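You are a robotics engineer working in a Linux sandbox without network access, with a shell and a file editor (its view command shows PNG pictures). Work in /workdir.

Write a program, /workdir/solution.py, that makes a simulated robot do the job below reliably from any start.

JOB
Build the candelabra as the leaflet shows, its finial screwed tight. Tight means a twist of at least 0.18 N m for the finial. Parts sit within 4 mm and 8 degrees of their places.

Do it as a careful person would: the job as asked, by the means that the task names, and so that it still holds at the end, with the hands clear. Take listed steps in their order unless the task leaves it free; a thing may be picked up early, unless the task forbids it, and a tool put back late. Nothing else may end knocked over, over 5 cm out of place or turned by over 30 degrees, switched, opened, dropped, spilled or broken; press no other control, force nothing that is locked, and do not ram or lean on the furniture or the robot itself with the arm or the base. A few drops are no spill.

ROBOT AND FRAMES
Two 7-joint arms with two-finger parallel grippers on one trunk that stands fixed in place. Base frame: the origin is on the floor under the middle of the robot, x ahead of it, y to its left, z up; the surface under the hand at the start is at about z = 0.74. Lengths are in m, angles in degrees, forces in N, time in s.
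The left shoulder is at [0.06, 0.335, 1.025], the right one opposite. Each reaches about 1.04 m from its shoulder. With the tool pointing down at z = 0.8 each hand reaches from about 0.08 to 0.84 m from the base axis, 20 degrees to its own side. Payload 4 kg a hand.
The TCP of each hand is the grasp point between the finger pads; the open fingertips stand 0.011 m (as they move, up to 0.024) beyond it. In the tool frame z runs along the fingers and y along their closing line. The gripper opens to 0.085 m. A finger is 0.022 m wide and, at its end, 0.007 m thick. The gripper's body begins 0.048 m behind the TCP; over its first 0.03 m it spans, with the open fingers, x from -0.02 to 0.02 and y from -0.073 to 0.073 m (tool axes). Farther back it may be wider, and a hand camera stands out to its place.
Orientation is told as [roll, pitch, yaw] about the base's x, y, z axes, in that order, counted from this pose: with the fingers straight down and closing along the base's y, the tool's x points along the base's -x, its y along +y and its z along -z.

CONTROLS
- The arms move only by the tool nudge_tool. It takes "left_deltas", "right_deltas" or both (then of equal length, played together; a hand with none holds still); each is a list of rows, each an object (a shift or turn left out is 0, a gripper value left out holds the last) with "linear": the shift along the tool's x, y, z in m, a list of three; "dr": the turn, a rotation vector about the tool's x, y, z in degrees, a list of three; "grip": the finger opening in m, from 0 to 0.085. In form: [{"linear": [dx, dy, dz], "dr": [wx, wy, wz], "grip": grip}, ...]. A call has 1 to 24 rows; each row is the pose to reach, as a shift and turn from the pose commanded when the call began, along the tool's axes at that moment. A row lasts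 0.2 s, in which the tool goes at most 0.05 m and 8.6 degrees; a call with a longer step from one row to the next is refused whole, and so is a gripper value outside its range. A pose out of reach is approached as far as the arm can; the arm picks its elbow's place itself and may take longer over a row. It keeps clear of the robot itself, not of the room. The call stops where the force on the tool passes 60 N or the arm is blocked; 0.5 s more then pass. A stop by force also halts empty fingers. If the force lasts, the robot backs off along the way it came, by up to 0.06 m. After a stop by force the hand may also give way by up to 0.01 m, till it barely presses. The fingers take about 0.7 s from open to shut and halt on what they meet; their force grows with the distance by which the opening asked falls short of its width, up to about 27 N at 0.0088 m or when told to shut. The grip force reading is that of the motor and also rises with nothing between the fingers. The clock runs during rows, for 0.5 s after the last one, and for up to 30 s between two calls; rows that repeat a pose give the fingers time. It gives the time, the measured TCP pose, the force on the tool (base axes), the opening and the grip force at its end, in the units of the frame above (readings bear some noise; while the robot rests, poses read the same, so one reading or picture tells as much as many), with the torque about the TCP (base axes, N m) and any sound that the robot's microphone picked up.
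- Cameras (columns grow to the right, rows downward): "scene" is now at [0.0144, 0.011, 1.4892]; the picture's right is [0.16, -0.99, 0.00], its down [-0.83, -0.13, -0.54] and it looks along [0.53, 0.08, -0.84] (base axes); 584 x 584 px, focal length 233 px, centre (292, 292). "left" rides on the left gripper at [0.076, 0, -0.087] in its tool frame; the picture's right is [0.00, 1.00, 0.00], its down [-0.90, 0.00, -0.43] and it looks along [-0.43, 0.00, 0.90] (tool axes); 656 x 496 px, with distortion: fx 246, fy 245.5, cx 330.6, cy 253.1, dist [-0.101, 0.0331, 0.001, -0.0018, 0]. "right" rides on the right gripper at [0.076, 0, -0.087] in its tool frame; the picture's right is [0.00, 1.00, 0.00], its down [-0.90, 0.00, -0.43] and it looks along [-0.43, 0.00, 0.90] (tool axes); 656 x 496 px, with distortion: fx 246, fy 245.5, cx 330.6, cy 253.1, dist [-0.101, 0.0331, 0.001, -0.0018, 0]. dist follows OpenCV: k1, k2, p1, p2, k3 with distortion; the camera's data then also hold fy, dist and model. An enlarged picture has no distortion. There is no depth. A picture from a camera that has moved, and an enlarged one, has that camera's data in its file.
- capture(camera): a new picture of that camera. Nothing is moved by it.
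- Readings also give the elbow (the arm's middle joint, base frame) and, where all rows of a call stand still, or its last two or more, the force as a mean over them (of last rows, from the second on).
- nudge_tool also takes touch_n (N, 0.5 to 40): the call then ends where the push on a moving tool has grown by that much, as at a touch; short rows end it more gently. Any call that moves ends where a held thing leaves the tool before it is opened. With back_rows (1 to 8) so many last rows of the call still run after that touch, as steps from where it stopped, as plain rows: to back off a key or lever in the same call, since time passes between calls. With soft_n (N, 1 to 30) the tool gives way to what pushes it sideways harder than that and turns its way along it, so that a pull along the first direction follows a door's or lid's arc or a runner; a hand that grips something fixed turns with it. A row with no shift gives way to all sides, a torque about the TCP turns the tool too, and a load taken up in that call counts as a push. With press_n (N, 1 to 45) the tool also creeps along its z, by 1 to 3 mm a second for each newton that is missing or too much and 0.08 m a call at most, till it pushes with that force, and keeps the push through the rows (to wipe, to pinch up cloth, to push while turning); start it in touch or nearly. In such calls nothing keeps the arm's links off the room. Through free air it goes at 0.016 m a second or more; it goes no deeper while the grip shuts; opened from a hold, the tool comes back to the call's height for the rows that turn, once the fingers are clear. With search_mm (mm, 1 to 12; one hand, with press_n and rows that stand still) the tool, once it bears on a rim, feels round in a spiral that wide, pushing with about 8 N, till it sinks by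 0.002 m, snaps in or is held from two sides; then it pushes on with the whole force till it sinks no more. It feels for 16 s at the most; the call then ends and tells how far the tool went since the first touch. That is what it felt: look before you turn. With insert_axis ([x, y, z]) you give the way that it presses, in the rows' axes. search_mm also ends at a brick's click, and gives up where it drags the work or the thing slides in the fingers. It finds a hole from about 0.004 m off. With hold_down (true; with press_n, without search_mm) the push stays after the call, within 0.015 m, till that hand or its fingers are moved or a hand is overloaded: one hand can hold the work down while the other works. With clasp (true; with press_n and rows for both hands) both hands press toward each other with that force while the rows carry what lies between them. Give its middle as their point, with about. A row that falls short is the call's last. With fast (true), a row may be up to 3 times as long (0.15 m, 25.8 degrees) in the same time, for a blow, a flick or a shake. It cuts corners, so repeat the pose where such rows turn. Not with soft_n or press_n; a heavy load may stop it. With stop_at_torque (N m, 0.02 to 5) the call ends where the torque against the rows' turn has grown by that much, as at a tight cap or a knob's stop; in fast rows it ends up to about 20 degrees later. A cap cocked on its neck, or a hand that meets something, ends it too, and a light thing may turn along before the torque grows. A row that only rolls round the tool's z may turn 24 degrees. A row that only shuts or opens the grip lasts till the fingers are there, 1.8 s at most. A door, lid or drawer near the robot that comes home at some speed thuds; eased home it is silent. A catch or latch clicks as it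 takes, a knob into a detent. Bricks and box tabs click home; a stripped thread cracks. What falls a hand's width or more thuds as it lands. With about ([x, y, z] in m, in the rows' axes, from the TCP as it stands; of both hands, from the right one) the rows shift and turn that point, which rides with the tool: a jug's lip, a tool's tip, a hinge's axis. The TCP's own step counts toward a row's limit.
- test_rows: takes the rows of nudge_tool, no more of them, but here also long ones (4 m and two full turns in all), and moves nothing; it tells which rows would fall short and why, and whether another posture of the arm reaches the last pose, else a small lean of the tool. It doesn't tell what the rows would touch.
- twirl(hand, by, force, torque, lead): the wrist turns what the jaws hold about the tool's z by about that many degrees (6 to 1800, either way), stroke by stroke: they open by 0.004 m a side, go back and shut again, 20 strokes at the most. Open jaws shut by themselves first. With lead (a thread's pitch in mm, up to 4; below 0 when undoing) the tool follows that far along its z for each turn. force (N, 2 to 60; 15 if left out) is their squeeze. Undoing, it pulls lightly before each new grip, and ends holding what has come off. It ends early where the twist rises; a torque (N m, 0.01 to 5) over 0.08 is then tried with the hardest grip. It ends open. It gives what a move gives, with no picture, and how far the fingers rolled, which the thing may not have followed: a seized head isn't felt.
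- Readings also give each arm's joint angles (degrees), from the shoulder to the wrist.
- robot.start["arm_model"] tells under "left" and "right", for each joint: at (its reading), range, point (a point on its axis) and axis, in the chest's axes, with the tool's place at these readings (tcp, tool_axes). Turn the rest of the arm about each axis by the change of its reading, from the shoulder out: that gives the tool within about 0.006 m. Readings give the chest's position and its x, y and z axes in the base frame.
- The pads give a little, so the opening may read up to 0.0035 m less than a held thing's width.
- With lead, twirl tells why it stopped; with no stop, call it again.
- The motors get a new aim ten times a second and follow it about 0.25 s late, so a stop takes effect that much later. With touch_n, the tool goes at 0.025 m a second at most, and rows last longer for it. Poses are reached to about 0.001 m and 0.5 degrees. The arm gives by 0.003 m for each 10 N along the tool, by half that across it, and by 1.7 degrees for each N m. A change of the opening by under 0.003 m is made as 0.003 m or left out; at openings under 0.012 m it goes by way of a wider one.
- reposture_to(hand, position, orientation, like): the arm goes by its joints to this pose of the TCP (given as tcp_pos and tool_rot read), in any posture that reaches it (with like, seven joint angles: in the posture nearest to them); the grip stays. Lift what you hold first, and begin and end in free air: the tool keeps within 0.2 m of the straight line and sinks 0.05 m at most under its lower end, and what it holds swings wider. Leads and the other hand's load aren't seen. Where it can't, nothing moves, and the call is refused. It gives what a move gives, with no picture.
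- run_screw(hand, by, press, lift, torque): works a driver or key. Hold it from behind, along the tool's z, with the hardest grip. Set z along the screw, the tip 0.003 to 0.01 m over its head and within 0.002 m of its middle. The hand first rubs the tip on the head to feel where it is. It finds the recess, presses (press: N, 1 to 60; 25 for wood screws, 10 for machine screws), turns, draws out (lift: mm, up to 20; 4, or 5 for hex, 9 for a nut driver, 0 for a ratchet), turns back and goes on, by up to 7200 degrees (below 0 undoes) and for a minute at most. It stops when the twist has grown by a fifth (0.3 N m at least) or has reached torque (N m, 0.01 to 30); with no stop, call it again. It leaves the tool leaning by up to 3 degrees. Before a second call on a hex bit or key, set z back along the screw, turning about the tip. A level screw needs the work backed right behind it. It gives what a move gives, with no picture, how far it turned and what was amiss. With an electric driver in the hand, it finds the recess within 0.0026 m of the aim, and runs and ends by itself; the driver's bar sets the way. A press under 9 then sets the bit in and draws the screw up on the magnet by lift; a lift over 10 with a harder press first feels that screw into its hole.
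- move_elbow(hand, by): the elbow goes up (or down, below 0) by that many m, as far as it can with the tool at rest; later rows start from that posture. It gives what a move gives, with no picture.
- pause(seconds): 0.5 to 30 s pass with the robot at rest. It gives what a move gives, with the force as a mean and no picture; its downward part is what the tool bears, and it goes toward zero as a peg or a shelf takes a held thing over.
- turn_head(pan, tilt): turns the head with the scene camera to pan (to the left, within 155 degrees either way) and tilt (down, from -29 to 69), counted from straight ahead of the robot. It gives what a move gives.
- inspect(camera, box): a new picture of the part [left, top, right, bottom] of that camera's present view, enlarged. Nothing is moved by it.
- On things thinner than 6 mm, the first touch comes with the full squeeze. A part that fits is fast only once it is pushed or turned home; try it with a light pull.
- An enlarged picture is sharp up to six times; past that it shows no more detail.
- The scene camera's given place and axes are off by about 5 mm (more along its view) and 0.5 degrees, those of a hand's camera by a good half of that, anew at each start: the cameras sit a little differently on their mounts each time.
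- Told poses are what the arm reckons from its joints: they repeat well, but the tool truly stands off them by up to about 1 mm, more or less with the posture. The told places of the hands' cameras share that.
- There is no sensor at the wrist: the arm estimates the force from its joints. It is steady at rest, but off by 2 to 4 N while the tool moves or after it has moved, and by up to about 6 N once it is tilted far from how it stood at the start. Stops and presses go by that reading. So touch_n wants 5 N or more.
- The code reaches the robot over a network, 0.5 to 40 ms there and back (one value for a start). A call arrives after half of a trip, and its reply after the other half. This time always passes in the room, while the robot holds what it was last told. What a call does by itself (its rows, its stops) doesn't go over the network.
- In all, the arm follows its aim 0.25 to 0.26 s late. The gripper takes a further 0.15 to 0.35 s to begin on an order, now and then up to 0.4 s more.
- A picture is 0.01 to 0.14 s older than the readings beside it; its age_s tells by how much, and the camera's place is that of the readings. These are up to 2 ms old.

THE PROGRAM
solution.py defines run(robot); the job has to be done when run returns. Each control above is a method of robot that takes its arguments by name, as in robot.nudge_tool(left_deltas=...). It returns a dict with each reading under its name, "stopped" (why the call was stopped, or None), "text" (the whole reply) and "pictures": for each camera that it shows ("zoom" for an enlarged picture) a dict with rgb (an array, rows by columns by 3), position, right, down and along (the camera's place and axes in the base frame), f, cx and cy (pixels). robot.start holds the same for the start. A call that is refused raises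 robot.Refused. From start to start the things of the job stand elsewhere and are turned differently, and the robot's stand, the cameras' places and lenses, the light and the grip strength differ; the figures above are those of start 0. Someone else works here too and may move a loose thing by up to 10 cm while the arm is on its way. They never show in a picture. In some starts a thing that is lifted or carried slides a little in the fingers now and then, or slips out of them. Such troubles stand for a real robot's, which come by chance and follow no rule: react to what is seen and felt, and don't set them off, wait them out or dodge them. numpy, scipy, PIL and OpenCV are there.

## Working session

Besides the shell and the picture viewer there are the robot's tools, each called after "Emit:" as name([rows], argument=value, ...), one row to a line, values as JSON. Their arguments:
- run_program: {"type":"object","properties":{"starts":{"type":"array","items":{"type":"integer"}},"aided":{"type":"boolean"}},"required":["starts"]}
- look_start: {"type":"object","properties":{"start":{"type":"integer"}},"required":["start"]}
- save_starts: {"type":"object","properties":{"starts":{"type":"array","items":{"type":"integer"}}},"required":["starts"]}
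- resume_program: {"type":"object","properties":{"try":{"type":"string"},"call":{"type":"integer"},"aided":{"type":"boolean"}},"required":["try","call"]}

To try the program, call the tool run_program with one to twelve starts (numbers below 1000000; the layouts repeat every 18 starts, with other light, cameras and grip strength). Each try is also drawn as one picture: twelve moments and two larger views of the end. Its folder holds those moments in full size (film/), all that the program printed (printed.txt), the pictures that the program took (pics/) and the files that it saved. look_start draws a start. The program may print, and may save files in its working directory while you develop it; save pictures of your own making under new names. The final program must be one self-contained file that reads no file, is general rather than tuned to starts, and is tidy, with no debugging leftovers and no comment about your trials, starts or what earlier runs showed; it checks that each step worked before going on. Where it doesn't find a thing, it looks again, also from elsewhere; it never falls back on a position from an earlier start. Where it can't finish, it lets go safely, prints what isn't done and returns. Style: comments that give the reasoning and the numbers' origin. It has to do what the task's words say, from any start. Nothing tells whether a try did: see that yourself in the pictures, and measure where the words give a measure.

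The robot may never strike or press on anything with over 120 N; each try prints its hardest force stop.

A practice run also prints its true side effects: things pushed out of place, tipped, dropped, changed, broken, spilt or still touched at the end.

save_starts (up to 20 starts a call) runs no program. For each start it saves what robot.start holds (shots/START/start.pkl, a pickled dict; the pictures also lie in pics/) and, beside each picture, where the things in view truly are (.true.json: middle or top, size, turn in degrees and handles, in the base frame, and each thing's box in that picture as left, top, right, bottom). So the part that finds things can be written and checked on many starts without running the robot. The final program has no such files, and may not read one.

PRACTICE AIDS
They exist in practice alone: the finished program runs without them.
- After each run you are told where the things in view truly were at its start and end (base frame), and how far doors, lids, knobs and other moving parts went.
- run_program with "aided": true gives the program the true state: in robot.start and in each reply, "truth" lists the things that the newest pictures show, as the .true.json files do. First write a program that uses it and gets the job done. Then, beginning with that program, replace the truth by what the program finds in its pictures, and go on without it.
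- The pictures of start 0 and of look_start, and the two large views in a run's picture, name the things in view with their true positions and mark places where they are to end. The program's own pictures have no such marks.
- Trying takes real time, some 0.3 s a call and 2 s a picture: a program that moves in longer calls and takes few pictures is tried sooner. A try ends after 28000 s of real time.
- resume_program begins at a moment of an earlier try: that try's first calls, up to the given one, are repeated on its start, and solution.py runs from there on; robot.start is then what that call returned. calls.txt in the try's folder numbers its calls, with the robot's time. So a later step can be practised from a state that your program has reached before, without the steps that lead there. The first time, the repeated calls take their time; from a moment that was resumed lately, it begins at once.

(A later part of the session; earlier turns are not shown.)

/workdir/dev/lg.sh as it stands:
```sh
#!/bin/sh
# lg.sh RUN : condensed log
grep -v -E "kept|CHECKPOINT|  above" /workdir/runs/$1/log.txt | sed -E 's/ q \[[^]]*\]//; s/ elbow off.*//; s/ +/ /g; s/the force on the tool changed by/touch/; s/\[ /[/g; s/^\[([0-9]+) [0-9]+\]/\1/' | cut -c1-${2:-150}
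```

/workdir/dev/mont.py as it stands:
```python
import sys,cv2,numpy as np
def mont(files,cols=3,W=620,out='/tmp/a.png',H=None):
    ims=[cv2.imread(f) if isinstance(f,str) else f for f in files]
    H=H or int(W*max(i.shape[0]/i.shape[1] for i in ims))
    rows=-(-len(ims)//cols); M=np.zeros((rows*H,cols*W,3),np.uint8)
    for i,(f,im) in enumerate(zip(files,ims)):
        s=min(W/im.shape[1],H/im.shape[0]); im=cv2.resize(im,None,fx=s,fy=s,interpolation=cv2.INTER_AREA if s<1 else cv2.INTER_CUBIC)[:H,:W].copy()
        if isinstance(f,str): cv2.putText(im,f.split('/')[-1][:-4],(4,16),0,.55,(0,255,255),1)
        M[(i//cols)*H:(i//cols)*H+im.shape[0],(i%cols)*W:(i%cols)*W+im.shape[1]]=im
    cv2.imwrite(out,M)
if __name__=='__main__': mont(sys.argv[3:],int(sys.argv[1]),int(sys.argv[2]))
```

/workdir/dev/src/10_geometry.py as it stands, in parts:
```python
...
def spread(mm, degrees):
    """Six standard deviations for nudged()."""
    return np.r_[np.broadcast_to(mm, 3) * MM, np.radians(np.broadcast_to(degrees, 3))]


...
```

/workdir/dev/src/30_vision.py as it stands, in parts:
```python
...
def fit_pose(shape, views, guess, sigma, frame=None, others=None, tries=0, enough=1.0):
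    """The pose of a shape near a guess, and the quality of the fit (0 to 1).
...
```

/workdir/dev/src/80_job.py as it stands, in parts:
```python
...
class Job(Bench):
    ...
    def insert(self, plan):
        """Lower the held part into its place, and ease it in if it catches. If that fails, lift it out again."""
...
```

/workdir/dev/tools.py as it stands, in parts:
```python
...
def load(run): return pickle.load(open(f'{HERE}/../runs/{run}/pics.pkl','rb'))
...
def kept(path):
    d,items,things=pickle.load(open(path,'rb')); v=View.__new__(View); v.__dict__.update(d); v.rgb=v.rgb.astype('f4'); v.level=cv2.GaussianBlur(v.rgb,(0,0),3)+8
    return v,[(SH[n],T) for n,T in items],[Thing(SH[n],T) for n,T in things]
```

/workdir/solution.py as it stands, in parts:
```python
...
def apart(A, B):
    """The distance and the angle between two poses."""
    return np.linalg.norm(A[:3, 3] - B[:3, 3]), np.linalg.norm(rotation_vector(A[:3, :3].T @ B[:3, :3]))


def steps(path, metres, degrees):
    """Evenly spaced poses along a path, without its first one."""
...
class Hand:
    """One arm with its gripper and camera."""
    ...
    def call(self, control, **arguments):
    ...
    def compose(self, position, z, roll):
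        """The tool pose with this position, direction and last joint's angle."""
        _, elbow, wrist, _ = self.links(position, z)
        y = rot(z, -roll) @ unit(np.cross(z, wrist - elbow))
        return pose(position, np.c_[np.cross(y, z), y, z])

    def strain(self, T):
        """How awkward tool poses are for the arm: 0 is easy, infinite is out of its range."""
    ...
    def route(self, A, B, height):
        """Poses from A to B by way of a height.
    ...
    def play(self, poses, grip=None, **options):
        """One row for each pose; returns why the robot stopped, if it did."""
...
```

Emit:
run_program(starts=[19,20,21,22])

```text
start 19: the program ran to its end; ended at 714 s after 380 calls; force stops 0; side effects: none; picture: runs/018_start19/film.png
truly, at the start (base frame, m): candelabra foot middle [0.572, 0.076, 0.814], turned 13.0 degrees; crystal ball middle [0.345, 0.173, 0.765], turned -180.0 degrees; arm hub middle [0.481, 0.26, 0.753], turned 87.0 degrees; candle arm middle [0.301, -0.204, 0.768], turned 135.0 degrees; drip dish middle [0.331, 0.246, 0.749], turned 180.0 degrees; taper candle middle [0.495, 0.421, 0.81], turned -76.0 degrees; candle arm middle [0.481, -0.225, 0.756], turned -43.0 degrees; drip dish middle [0.343, 0.36, 0.749], turned -66.0 degrees; taper candle middle [0.551, 0.434, 0.81], turned -76.0 degrees; candle arm middle [0.389, -0.04, 0.768], turned -172.0 degrees; drip dish middle [0.6, 0.589, 0.749], turned -139.0 degrees; taper candle middle [0.607, 0.448, 0.81], turned -76.0 degrees; candle arm middle [0.449, 0.085, 0.768], turned 98.0 degrees; drip dish middle [0.73, 0.214, 0.749], turned -85.0 degrees; taper candle middle [0.664, 0.462, 0.81], turned -76.0 degrees; finial middle [0.715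, 0.067, 0.753], turned -78.0 degrees
truly, at the end (base frame, m): candelabra foot middle [0.572, 0.076, 0.814], turned 13.0 degrees; crystal ball middle [0.573, 0.077, 0.825], turned -135.0 degrees; arm hub middle [0.572, 0.076, 0.863], turned 30.0 degrees; candle arm middle [0.634, 0.112, 0.885], turned 31.0 degrees; drip dish middle [0.517, 0.172, 0.898], turned -156.0 degrees; taper candle middle [0.475, 0.018, 0.958], turned -130.0 degrees; candle arm middle [0.609, 0.014, 0.885], turned -60.0 degrees; drip dish middle [0.629, -0.02, 0.898], turned -60.0 degrees; taper candle middle [0.515, 0.173, 0.958], turned -104.0 degrees; candle arm middle [0.511, 0.04, 0.885], turned -150.0 degrees; drip dish middle [0.668, 0.132, 0.898], turned 169.0 degrees; taper candle middle [0.63, -0.021, 0.958], turned -117.0 degrees; candle arm middle [0.536, 0.138, 0.885], turned 120.0 degrees; drip dish middle [0.477, 0.019, 0.898], turned -107.0 degrees; taper candle middle [0.669, 0.133, 0.958], turned -90.0 degrees; finial middle [0.572, 0.076, 0.906], turned -142.0 degrees
The candelabra is built.

start 20: the program ran to its end; ended at 782 s after 439 calls; force stops 0; side effects: none; picture: runs/018_start20/film.png
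truly, at the start (base frame, m): candelabra foot middle [0.518, -0.009, 0.814], turned 17.0 degrees; crystal ball middle [0.592, 0.165, 0.765], turned 147.0 degrees; arm hub middle [0.841, -0.104, 0.753], turned -170.0 degrees; candle arm middle [0.499, -0.326, 0.778], turned -99.0 degrees; drip dish middle [0.466, 0.15, 0.749], turned -13.0 degrees; taper candle middle [0.487, 0.305, 0.81], turned -88.0 degrees; candle arm middle [0.561, -0.336, 0.778], turned -99.0 degrees; drip dish middle [0.739, 0.391, 0.749], turned 88.0 degrees; taper candle middle [0.545, 0.307, 0.81], turned -88.0 degrees; candle arm middle [0.662, -0.404, 0.774], turned 73.0 degrees; drip dish middle [0.732, 0.021, 0.749], turned -12.0 degrees; taper candle middle [0.603, 0.31, 0.81], turned -88.0 degrees; candle arm middle [0.624, -0.155, 0.768], turned 7.0 degrees; drip dish middle [0.858, 0.115, 0.749], turned -174.0 degrees; taper candle middle [0.661, 0.312, 0.81], turned -88.0 degrees; finial middle [0.66, -0.08, 0.753], turned 91.0 degrees
truly, at the end (base frame, m): candelabra foot middle [0.519, -0.009, 0.814], turned 17.0 degrees; crystal ball middle [0.519, -0.008, 0.825], turned 135.0 degrees; arm hub middle [0.519, -0.009, 0.863], turned 140.0 degrees; candle arm middle [0.573, -0.055, 0.885], turned -40.0 degrees; drip dish middle [0.591, 0.077, 0.898], turned -31.0 degrees; taper candle middle [0.591, 0.078, 0.958], turned -104.0 degrees; candle arm middle [0.472, -0.063, 0.885], turned -130.0 degrees; drip dish middle [0.432, 0.063, 0.898], turned 47.0 degrees; taper candle middle [0.432, 0.064, 0.958], turned -135.0 degrees; candle arm middle [0.464, 0.037, 0.885], turned 140.0 degrees; drip dish middle [0.447, -0.094, 0.898], turned -40.0 degrees; taper candle middle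 [0.445, -0.094, 0.958], turned -129.0 degrees; candle arm middle [0.565, 0.046, 0.885], turned 50.0 degrees; drip dish middle [0.603, -0.081, 0.898], turned 151.0 degrees; taper candle middle [0.605, -0.081, 0.958], turned -113.0 degrees; finial middle [0.519, -0.009, 0.906], turned -114.0 degrees
Looking again: the right hand didn't arrive: stopped in row 5 (right hand): the held thing left the tool; the commanded pose is now the measured one
Looking again: the dish has slipped in the fingers
The candelabra is built.

start 21: the program ran to its end; ended at 783 s after 396 calls; force stops 0; side effects: none; picture: runs/018_start21/film.png
truly, at the start (base frame, m): candelabra foot middle [0.452, 0.0, 0.814], turned -90.0 degrees; crystal ball middle [0.447, 0.234, 0.765], turned 168.0 degrees; arm hub middle [0.447, 0.131, 0.753], turned -59.0 degrees; candle arm middle [0.273, -0.189, 0.768], turned -104.0 degrees; drip dish middle [0.424, 0.491, 0.749], turned -106.0 degrees; taper candle middle [0.443, 0.328, 0.81], turned -85.0 degrees; candle arm middle [0.588, -0.279, 0.768], turned -110.0 degrees; drip dish middle [0.633, 0.053, 0.749], turned -119.0 degrees; taper candle middle [0.501, 0.334, 0.81], turned -85.0 degrees; candle arm middle [0.289, -0.017, 0.768], turned -16.0 degrees; drip dish middle [0.618, 0.454, 0.749], turned 165.0 degrees; taper candle middle [0.559, 0.339, 0.81], turned -85.0 degrees; candle arm middle [0.612, -0.025, 0.768], turned -177.0 degrees; drip dish middle [0.582, 0.247, 0.749], turned 86.0 degrees; taper candle middle [0.616, 0.345, 0.81], turned -85.0 degrees; finial middle [0.359, 0.225, 0.753], turned 131.0 degrees
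truly, at the end (base frame, m): candelabra foot middle [0.452, 0.0, 0.814], turned -90.0 degrees; crystal ball middle [0.453, 0.0, 0.825], turned 179.0 degrees; arm hub middle [0.453, 0.0, 0.863], turned -66.0 degrees; candle arm middle [0.424, 0.065, 0.885], turned 114.0 degrees; drip dish middle [0.554, 0.045, 0.898], turned -147.0 degrees; taper candle middle [0.556, 0.045, 0.958], turned -102.0 degrees; candle arm middle [0.518, 0.028, 0.885], turned 24.0 degrees; drip dish middle [0.408, 0.101, 0.898], turned -122.0 degrees; taper candle middle [0.407, 0.103, 0.958], turned -119.0 degrees; candle arm middle [0.481, -0.066, 0.885], turned -66.0 degrees; drip dish middle [0.351, -0.046, 0.898], turned 99.0 degrees; taper candle middle [0.498, -0.103, 0.958], turned -134.0 degrees; candle arm middle [0.387, -0.029, 0.885], turned -156.0 degrees; drip dish middle [0.498, -0.102, 0.898], turned 53.0 degrees; taper candle middle [0.349, -0.046, 0.958], turned -135.0 degrees; finial middle [0.452, 0.0, 0.906], turned -98.0 degrees
The candelabra is built.

start 22: the program ran to its end; ended at 556 s after 254 calls; force stops 0; side effects: cd holder tipped; picture: runs/018_start22/film.png
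truly, at the start (base frame, m): candelabra foot middle [0.697, -0.01, 0.814], turned 1.0 degrees; crystal ball middle [0.412, 0.12, 0.765], turned -84.0 degrees; arm hub middle [0.527, -0.163, 0.753], turned 88.0 degrees; candle arm middle [0.515, -0.103, 0.753], turned 158.0 degrees; drip dish middle [0.495, 0.415, 0.749], turned -144.0 degrees; taper candle middle [0.328, 0.251, 0.81], turned -72.0 degrees; candle arm middle [0.354, -0.142, 0.768], turned -85.0 degrees; drip dish middle [0.547, 0.057, 0.749], turned 137.0 degrees; taper candle middle [0.383, 0.268, 0.81], turned -72.0 degrees; candle arm middle [0.623, -0.418, 0.768], turned 69.0 degrees; drip dish middle [0.756, 0.184, 0.749], turned -36.0 degrees; taper candle middle [0.438, 0.286, 0.81], turned -72.0 degrees; candle arm middle [0.362, -0.007, 0.753], turned -20.0 degrees; drip dish middle [0.618, 0.241, 0.749], turned -59.0 degrees; taper candle middle [0.493, 0.304, 0.81], turned -72.0 degrees; finial middle [0.604, 0.394, 0.753], turned -138.0 degrees
truly, at the end (base frame, m): candelabra foot middle [0.694, 0.069, 0.814], turned -83.0 degrees; crystal ball middle [0.412, 0.12, 0.765], turned -84.0 degrees; arm hub middle [0.527, -0.163, 0.753], turned 88.0 degrees; candle arm middle [0.515, -0.103, 0.753], turned 158.0 degrees; drip dish middle [0.495, 0.415, 0.749], turned -144.0 degrees; taper candle middle [0.342, 0.181, 0.754], turned 171.0 degrees; candle arm middle [0.354, -0.142, 0.768], turned -85.0 degrees; drip dish middle [0.547, 0.057, 0.749], turned 137.0 degrees; taper candle middle [0.393, 0.205, 0.754], turned 68.0 degrees; candle arm middle [0.623, -0.418, 0.768], turned 69.0 degrees; drip dish middle [0.796, 0.336, 0.749], turned -95.0 degrees; taper candle middle [0.433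, 0.245, 0.758], turned 178.0 degrees; candle arm middle [0.362, -0.007, 0.753], turned -20.0 degrees; drip dish middle [0.618, 0.241, 0.749], turned -59.0 degrees; taper candle middle [0.491, 0.271, 0.756], turned 175.0 degrees; finial middle [0.604, 0.394, 0.753], turned -138.0 degrees
Looking again: the left hand didn't arrive: it fell short
Looking again: the left hand didn't arrive: stopped in row 8 (left hand): the arm was blocked; the commanded pose is now the measured one
Looking again: the left hand didn't arrive: it fell short
Looking again: the left hand didn't arrive: it fell short
Looking again: the left hand didn't arrive: it fell short
Looking again: the left hand didn't arrive: it fell short
Looking again: the left hand didn't arrive: it fell short
Looking again: the left hand didn't arrive: it fell short
Looking again: the left hand didn't arrive: it fell short
Looking again: the left hand didn't arrive: it fell short
Looking again: the left hand didn't arrive: it fell short
Not done: place the ball, place the hub, place the finial, place the arm, place the arm, place the arm, place the arm, place the dish, place the dish, place the dish, place the dish, place the candle, place the candle, place the candle, place the candle, tighten the finial.
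```

```bash
cd /workdir; grep -v -E "kept|CHECKP|found" runs/018_start22/log.txt | cut -c1-200 | head -14; cat runs/018_start22/calls.txt | sed -n 24,48p | tr '\n' ';'; echo; dev/lg.sh 018_start20 130 | grep -B7 -A12 TROUBLE | grep -v found | head -50
```

```text
[52 21] calibrate right [ 0.1 -1.7  1.8] [ 0.15  0.08 -0.35] [ 0.6981 -0.0091  0.7415] 0.64
[73 22] calibrate left [1.7 2.5 0.7] [ 0.3  -0.2   0.08] [ 0.6957 -0.0111  0.7397] 0.38
[80 26]   foot still? [ 0.5  0.3 -0.8] 0.61
[113 41] calibrate left [0.6 0.8 1.3] [ 0.1  -0.2   0.35] [ 0.6961 -0.0105  0.7398] 0.43
[120 44]   foot still? [ 0.5  0.3 -0.8] 0.62
[155 59] calibrate left [0.8 0.1 0.4] [-0.07 -0.35  0.28] [ 0.6964 -0.0105  0.7399] 0.54
[155 60] plan foot left tilt 30 30 roll 84 94 open 0.026 0.026 cost 4.46 to [ 0.625 -0.029  0.74 ] False rise 0.008
[159 60]   locate foot [-0.9 -0.3 -0.2] at [ 0.6964 -0.0102  0.8138] tilt 0.0 q 0.82 merit 0.61
[159 61] plan foot left tilt 30 30 roll 83 92 open 0.026 0.026 cost 4.39 to [ 0.624 -0.03   0.74 ] False rise 0.008
[166 61]   gripped 0.0079 q [46.7, 57.3, 17.4, 55.6, 15.1, 56.2, -72.7] roll 82 elbow off [-0.03 -0.04 -0.  ]
[167 61]   correcting [-0.3  0.1 -8. ] 0.2
[168 61]   miss [ 0.3  1.9 -5.9] 0.5 q [46.4, 57.3, 17.2, 54.9, 14.9, 57.3, -72.1] roll 82 elbow off [-0.03 -0.03 -0.  ]
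[168 61] TROUBLE the left hand didn't arrive: it fell short
[169 61]   correcting [-1.6  1.6 -3.5] 0.8
24 48.8 s test_rows;25 51.9 s nudge_tool;26 51.9 s inspect;27 52.4 s test_rows;28 57.2 s nudge_tool;29 58.0 s nudge_tool;30 58.1 s test_rows;31 62.9 s nudge_tool;32 64.9 s nudge_tool;33 64.9 s inspect;34 65.0 s test_rows;35 67.9 s nudge_tool;36 67.9 s inspect;37 68.0 s test_rows;38 70.2 s nudge_tool;39 70.2 s inspect;40 70.3 s test_rows;41 73.2 s nudge_tool;42 73.3 s inspect;43 73.7 s test_rows;44 78.4 s nudge_tool;45 79.4 s nudge_tool;46 80.4 s turn_head;47 80.4 s inspect;48 80.5 s inspect;
480 plan dish right tilt 0 1 roll -103 -104 open 0.077 0.077 cost 0.29 to [0.445 -0.092 0.888] True rise 0.008
486 locate dish [0.1 -0.3 0.9] at [0.4666 0.1513 0.7496] tilt 0.1 q 0.73 merit 0.66
486 plan dish right tilt 0 1 roll -36 -37 open 0.077 0.077 cost 0.13 to [0.602 -0.079 0.889] True rise 0.008
491 locate dish [-0.2 -0.2 -0.4] at [0.4664 0.151 0.7492] tilt 0.2 q 0.75 merit 0.71
491 plan dish right tilt 0 1 roll -30 -30 open 0.077 0.077 cost 0.09 to [0.433 0.065 0.888] True rise 0.008
497 gripped 0.0587 roll -30
501 miss [72.4 98.6 -53.2] 1.7 roll -30
501 TROUBLE the right hand didn't arrive: stopped in row 5 (right hand): the held thing left the tool; the commanded pose is now t
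510 foot still? [0.5 -1.4 -0. ] 0.7
521 in hand dish [-2.1 -0.1 -5. ] 6.3 q 0.07
526 lowered [-0.5 -0.4 0.8] None [-1.4, 0.2, 5.1] roll -2
526 TROUBLE the dish has slipped in the fingers
529 correcting [1. -0.5 -3. ] 0.1
536 foot still? [0.5 -1.4 -0. ] 0.69
548 base foot [0.3 -2.9 0. ] 0.0 at [0.518 -0.0098 0.74 ] q 0.83
548 base hub [0.7 0.3 -0. ] 0.1 at [0.5187 -0.0095 0.85 ] q 0.59
548 seated finial [-0.4 0.2 -3.2] 1.2 q 0.71
548 seated arm [-0.3 0.5 -2.2] 1.1 q 0.58
548 seated arm [-0.5 0.5 -2.1] 1.8 q 0.58
```

View /workdir/runs/018_start22/film.png

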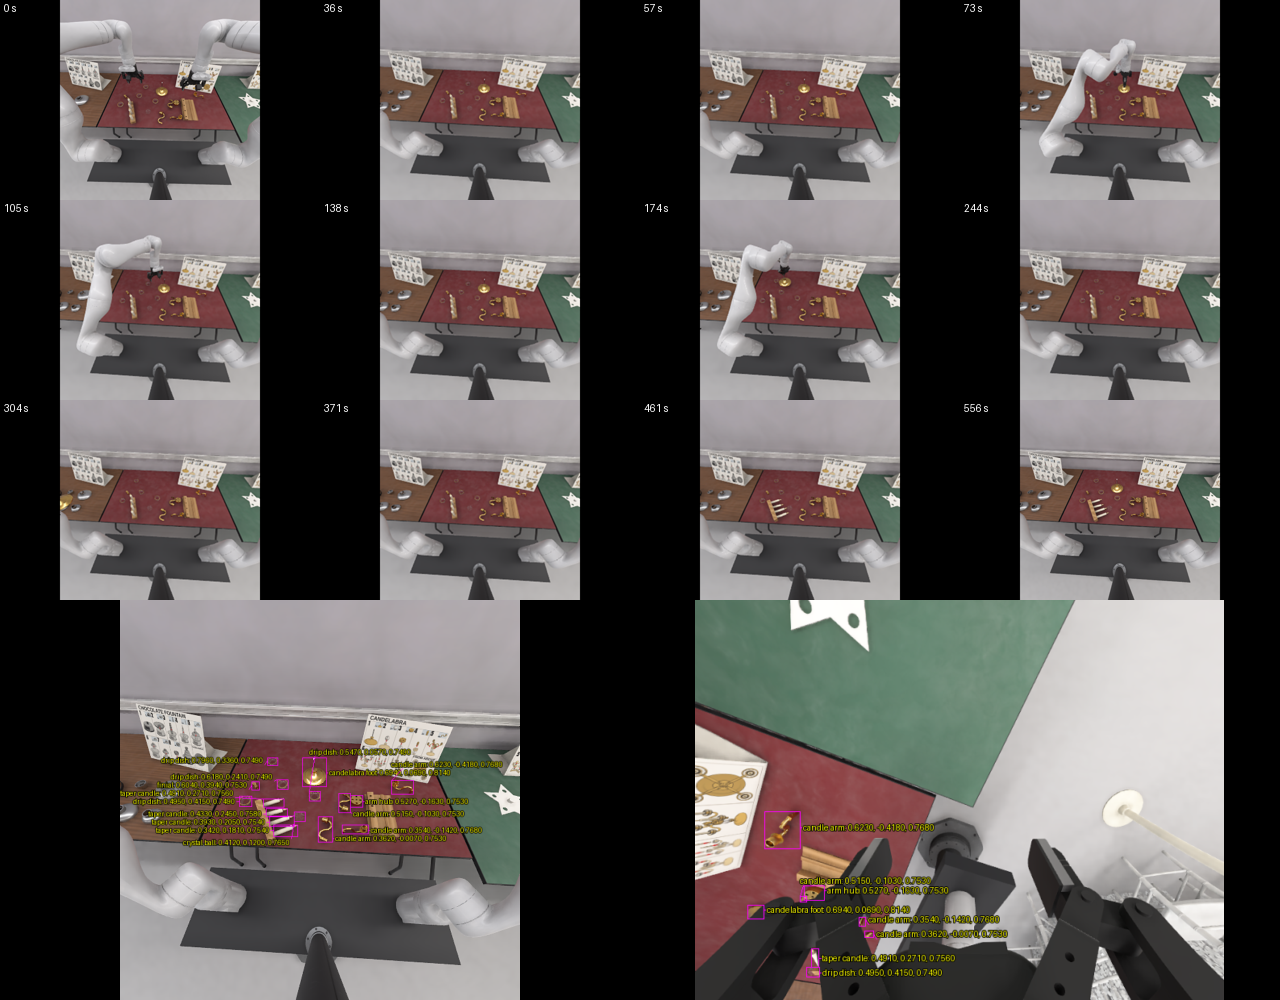

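```bash
cd /workdir; grep -E "lowered|TROUBLE|in hand" runs/018_start22/log.txt | cut -c1-130 | head -8; ls runs/018_start22 | grep -E "cal.jpg" | tr '\n' ' '; cd dev; python3 mont.py 4 380 $(ls ../runs/018_start22/k*cal.jpg | head -8); grep -h calibrate ../runs/01[68]*/log.txt | cut -c1-110
```

```text
[168 61] TROUBLE the left hand didn't arrive: it fell short
[172 61] TROUBLE the left hand didn't arrive: stopped in row 8 (left hand): the arm was blocked; the commanded pose is now the mea
[214 84] TROUBLE the left hand didn't arrive: it fell short
[255 106] TROUBLE the left hand didn't arrive: it fell short
[297 129] TROUBLE the left hand didn't arrive: it fell short
[338 152] TROUBLE the left hand didn't arrive: it fell short
[382 176] TROUBLE the left hand didn't arrive: it fell short
[424 199] TROUBLE the left hand didn't arrive: it fell short
k002_cal.jpg k003_cal.jpg k004_cal.jpg k005_cal.jpg k006_cal.jpg k007_cal.jpg k008_cal.jpg k009_cal.jpg k011_cal.jpg k012_cal.jpg k013_cal.jpg k014_cal.jpg k016_cal.jpg k017_cal.jpg k018_cal.jpg k019_cal.jpg [45 13] calibrate right [ 1.8 -0.5 -4.2] [ 0.23 -0.4   0.11] [0.573  0.0769 0.7368] 0.58
[66 14] calibrate left [ 1.4  2.2 -0.6] [-0.13  0.13  0.07] [0.5722 0.0754 0.738 ] 0.6
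[43 14] calibrate right [-2.7  2.9  1.5] [ 0.15  0.04 -0.06] [ 0.5175 -0.008   0.7402] 0.6
[62 14] calibrate left [ 0.1 -0.7  3.2] [-0.15 -0.16 -0.19] [ 0.5178 -0.0092  0.7422] 0.63
[46 14] calibrate right [-1.3 -0.4 -1.2] [ 0.28 -0.03  0.14] [4.517e-01 1.000e-04 7.387e-01] 0.59
[67 15] calibrate left [-0.2 -0.1  0.4] [0.35 0.07 0.19] [ 0.4527 -0.0009  0.7398] 0.68
[50 18] calibrate right [-0.4 -2.4  0.5] [-0.08  0.06 -0.22] [ 0.6977 -0.0089  0.741 ] 0.66
[71 19] calibrate left [-3.7 -2.8  0.1] [ 0.02  0.45 -0.15] [ 0.6962 -0.0107  0.7405] 0.57
[49 16] calibrate right [-1.1 -0.8  4.6] [ 0.07  0.41 -0.08] [0.5726 0.0772 0.7433] 0.6
[70 17] calibrate left [ 1.2 -2.5  0.7] [-0.12  0.19  0.06] [0.5726 0.0766 0.7411] 0.65
[45 16] calibrate right [-0.3 -1.6 -4.2] [ 0.05  0.01 -0.09] [ 0.5183 -0.0075  0.7369] 0.63
[66 17] calibrate left [-4.6 -1.1  4. ] [0.25 0.03 0.09] [ 0.5179 -0.009   0.7428] 0.65
[48 16] calibrate right [ 1.6 -2.8 -6.1] [ 0.25 -0.01 -0.39] [0.4524 0.0013 0.7359] 0.51
[70 17] calibrate left [-3.2  0.9  6.1] [ 0.17 -0.11  0.46] [ 0.451  -0.0008  0.7416] 0.54
[52 21] calibrate right [ 0.1 -1.7  1.8] [ 0.15  0.08 -0.35] [ 0.6981 -0.0091  0.7415] 0.64
[73 22] calibrate left [1.7 2.5 0.7] [ 0.3  -0.2   0.08] [ 0.6957 -0.0111  0.7397] 0.38
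[113 41] calibrate left [0.6 0.8 1.3] [ 0.1  -0.2   0.35] [ 0.6961 -0.0105  0.7398] 0.43
[155 59] calibrate left [0.8 0.1 0.4] [-0.07 -0.35  0.28] [ 0.6964 -0.0105  0.7399] 0.54
```

View /tmp/a.png

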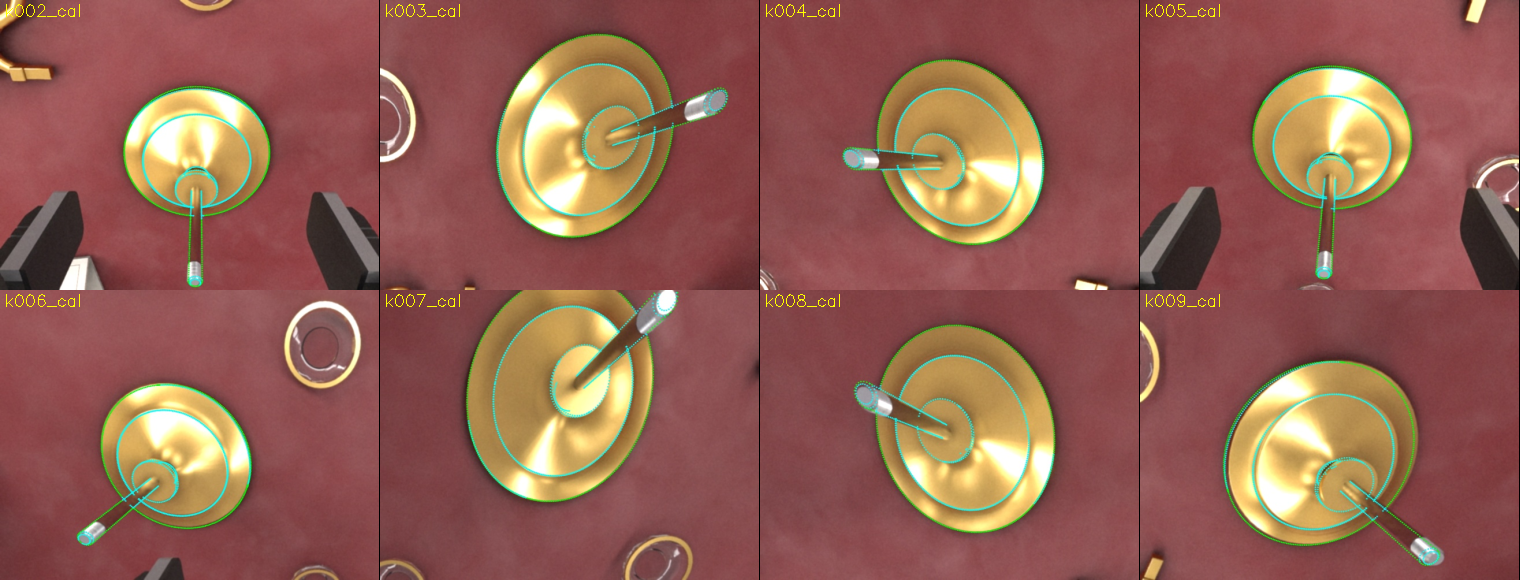

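```bash
cd /workdir/dev; cat > /tmp/c1.py <<'EOF'
import sys; sys.path.insert(0,'/workdir/dev')
from tools import *
for run in sys.argv[1:]:
    fs=sorted(glob.glob(f'/workdir/runs/{run}/k*cal.pkl')); line=''
    for n,f in enumerate(fs):
        v,items,things=kept(f); S,T=items[0]
        T2,q=fit_pose(S,[v],T,spread(3,0.01))
        line+=f' {np.round((T2-T)[:3,3]*1e3,1)} {q:.2f}'
        if n%4==3: print(run[4:],line); line=''
EOF
python3 /tmp/c1.py 018_start22 018_start21 018_start19; cd ..; ls runs/018_start22/pics | head -20 | tr '\n' ' '; for f in $(ls runs/018_start22/pics/*zoom*.json | sed -n 7,14p); do python3 -c "
import json,sys; d=json.load(open('$f')); print(d.get('age_s'),end=' ')"; done
```

```text
start22  [ 0.3 -0.4 -0.6] 0.68 [ 0.4 -0.  -0.6] 0.68 [ 0.1  0.5 -0.7] 0.77 [-0.1  0.1 -0.2] 0.71
start22  [-0.9 -0.8 -0.3] 0.56 [0.2 0.4 0.8] 0.57 [-0.1 -0.1  0.1] 0.62 [2.6 0.8 0.2] 0.56
start22  [ 0.8 -0.5 -1.1] 0.67 [-0.2 -0.3 -0.8] 0.69 [-0.1  1.2 -2. ] 0.70 [ 1.2 -0.  -1.1] 0.55
start22  [ 0.4 -0.2 -0.4] 0.67 [-0.1 -0.2 -0.5] 0.72 [ 0.6  2.  -1.3] 0.75 [ 0.3 -0.1 -0.4] 0.66
start21  [ 0.9 -2.  -0.8] 0.65 [ 0.4  0.3 -1.1] 0.68 [ 0.  -0.4  0.2] 0.70 [-0.1  0.1 -0. ] 0.68
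start21  [ 0.  -0.5 -0.3] 0.71 [-0.3  0.2 -0.5] 0.62 [-0.2  0.1  0. ] 0.68 [ 0.6 -0.  -0.2] 0.66
start19  [ 0.7 -0.4 -1.2] 0.70 [ 0.5  0.1 -0.8] 0.66 [ 0.   0.6 -0.7] 0.75 [-0.3  0.3 -0.6] 0.69
start19  [ 0.4 -0.3 -0.5] 0.69 [-0.5 -0.2 -0.9] 0.70 [-0.   0.  -0.1] 0.73 [ 0.2 -0.  -0.3] 0.66
000_left.json 000_left.png 000_right.json 000_right.png 000_scene.json 000_scene.png 001_left.json 001_left.png 002_right.json 002_right.png 010_zoom.json 010_zoom.png 011_zoom.json 011_zoom.png 012_zoom.json 012_zoom.png 013_zoom.json 013_zoom.png 014_zoom.json 014_zoom.png 0.076 0.088 0.09 0.089 0.106 0.098 0.079 0.104 
```

```bash
cd /workdir; cat > dev/e7.py <<'EOF'

def log(*a): pass
def posture_text(h): return ""
def run(robot):
    readings = dict(robot.start)
    L, h = [Hand(robot, readings, s) for s in ("left", "right")]
    L.play(steps(L.route(L.tool, L.park, 1.12), 0.045, 8))
    rng = np.random.default_rng(1)
    for n in range(12):
        while True:
            T = h.compose(np.array([rng.uniform(0.3, 0.72), rng.uniform(-0.5, 0.1), rng.uniform(0.97, 1.05)]), -Z, rng.uniform(-125, 125))
            if np.isfinite(h.strain(T)): break
        h.play(steps(h.route(h.tool, T, 0), 0.045, 8)); out = []
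        for k in range(4):
            out.append(f"{np.round((h.tool - T)[:3, 3] * 1e3, 1)} {apart(h.tool, T)[1]:.1f}".replace("  ", " "))
            h.call("pause", seconds=0.5)
        print(*out)
EOF
cat dev/src/{10,20,25,30,40,50}*.py dev/e7.py > solution.py; python3 -m py_compile solution.py
```

```text
(no output)
```

Emit:
run_program(starts=[22])

```text
start 22: the program ran to its end; ended at 101 s after 66 calls; force stops 0; side effects: none; picture: runs/019_start22/film.png
truly, at the start (base frame, m): candelabra foot middle [0.697, -0.01, 0.814], turned 1.0 degrees; crystal ball middle [0.412, 0.12, 0.765], turned -84.0 degrees; arm hub middle [0.527, -0.163, 0.753], turned 88.0 degrees; candle arm middle [0.515, -0.103, 0.753], turned 158.0 degrees; drip dish middle [0.495, 0.415, 0.749], turned -144.0 degrees; taper candle middle [0.328, 0.251, 0.81], turned -72.0 degrees; candle arm middle [0.354, -0.142, 0.768], turned -85.0 degrees; drip dish middle [0.547, 0.057, 0.749], turned 137.0 degrees; taper candle middle [0.383, 0.268, 0.81], turned -72.0 degrees; candle arm middle [0.623, -0.418, 0.768], turned 69.0 degrees; drip dish middle [0.756, 0.184, 0.749], turned -36.0 degrees; taper candle middle [0.438, 0.286, 0.81], turned -72.0 degrees; candle arm middle [0.362, -0.007, 0.753], turned -20.0 degrees; drip dish middle [0.618, 0.241, 0.749], turned -59.0 degrees; taper candle middle [0.493, 0.304, 0.81], turned -72.0 degrees; finial middle [0.604, 0.394, 0.753], turned -138.0 degrees
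truly, at the end (base frame, m): candelabra foot middle [0.697, -0.01, 0.814], turned 1.0 degrees; crystal ball middle [0.412, 0.12, 0.765], turned -84.0 degrees; arm hub middle [0.527, -0.163, 0.753], turned 88.0 degrees; candle arm middle [0.515, -0.103, 0.753], turned 158.0 degrees; drip dish middle [0.495, 0.415, 0.749], turned -144.0 degrees; taper candle middle [0.328, 0.251, 0.81], turned -72.0 degrees; candle arm middle [0.354, -0.142, 0.768], turned -85.0 degrees; drip dish middle [0.547, 0.057, 0.749], turned 137.0 degrees; taper candle middle [0.383, 0.268, 0.81], turned -72.0 degrees; candle arm middle [0.623, -0.418, 0.768], turned 69.0 degrees; drip dish middle [0.756, 0.184, 0.749], turned -36.0 degrees; taper candle middle [0.438, 0.286, 0.81], turned -72.0 degrees; candle arm middle [0.362, -0.007, 0.753], turned -20.0 degrees; drip dish middle [0.618, 0.241, 0.749], turned -59.0 degrees; taper candle middle [0.493, 0.304, 0.81], turned -72.0 degrees; finial middle [0.604, 0.394, 0.753], turned -138.0 degrees
[ 0. -0.2 0.1] 0.3 [-0.2 -0.5 0.4] 0.2 [-0.2 -0.5 0.3] 0.2 [-0.2 -0.5 0.4] 0.2
[1.2 0. 0.1] 0.3 [ 1.1 -0.2 0.3] 0.4 [ 1.1 -0.2 0.3] 0.4 [ 1.1 -0.2 0.3] 0.4
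[-0.1 -1.2 -1. ] 0.2 [-0.3 -0.5 -0.5] 0.1 [-0.3 -0.5 -0.5] 0.1 [-0.3 -0.5 -0.5] 0.1
[0.3 1. 0.4] 0.4 [0.5 0.9 0.7] 0.4 [0.5 0.9 0.7] 0.4 [0.5 0.9 0.7] 0.4
[ 0.3 -0.8 0.6] 0.2 [ 0.6 -0.7 0.5] 0.3 [ 0.6 -0.7 0.6] 0.3 [ 0.6 -0.7 0.5] 0.3
[0.3 0.1 0.1] 0.3 [ 0.1 0.1 -0.1] 0.2 [ 0.1 0.1 -0.2] 0.2 [ 0.1 0.1 -0.2] 0.2
[-0.3 -1.2 1. ] 0.6 [-0.6 -1.  1.1] 0.4 [-0.6 -1.  1. ] 0.4 [-0.6 -1.  1.1] 0.4
[-0.1 0.4 0.5] 0.4 [-0.1 0.4 0.5] 0.3 [-0.1 0.4 0.5] 0.3 [-0.1 0.4 0.5] 0.3
[-0. -0.6 0.3] 0.4 [ 0.3 -0.5 0.2] 0.4 [ 0.3 -0.6 0.2] 0.4 [ 0.3 -0.5 0.2] 0.4
[ 0.1 0.8 -0.3] 0.4 [-0.2 0.6 -0.2] 0.2 [-0.2 0.6 -0.2] 0.2 [-0.2 0.6 -0.2] 0.2
[0.2 0. 0.6] 0.3 [ 0.2 -0.1 0.1] 0.3 [ 0.2 -0.1 0.1] 0.3 [ 0.2 -0.1 0.1] 0.3
[ 0.4 -0.5 0.7] 0.3 [ 0.4 -0.5 0.7] 0.3 [ 0.4 -0.5 0.7] 0.3 [ 0.4 -0.5 0.7] 0.3
```

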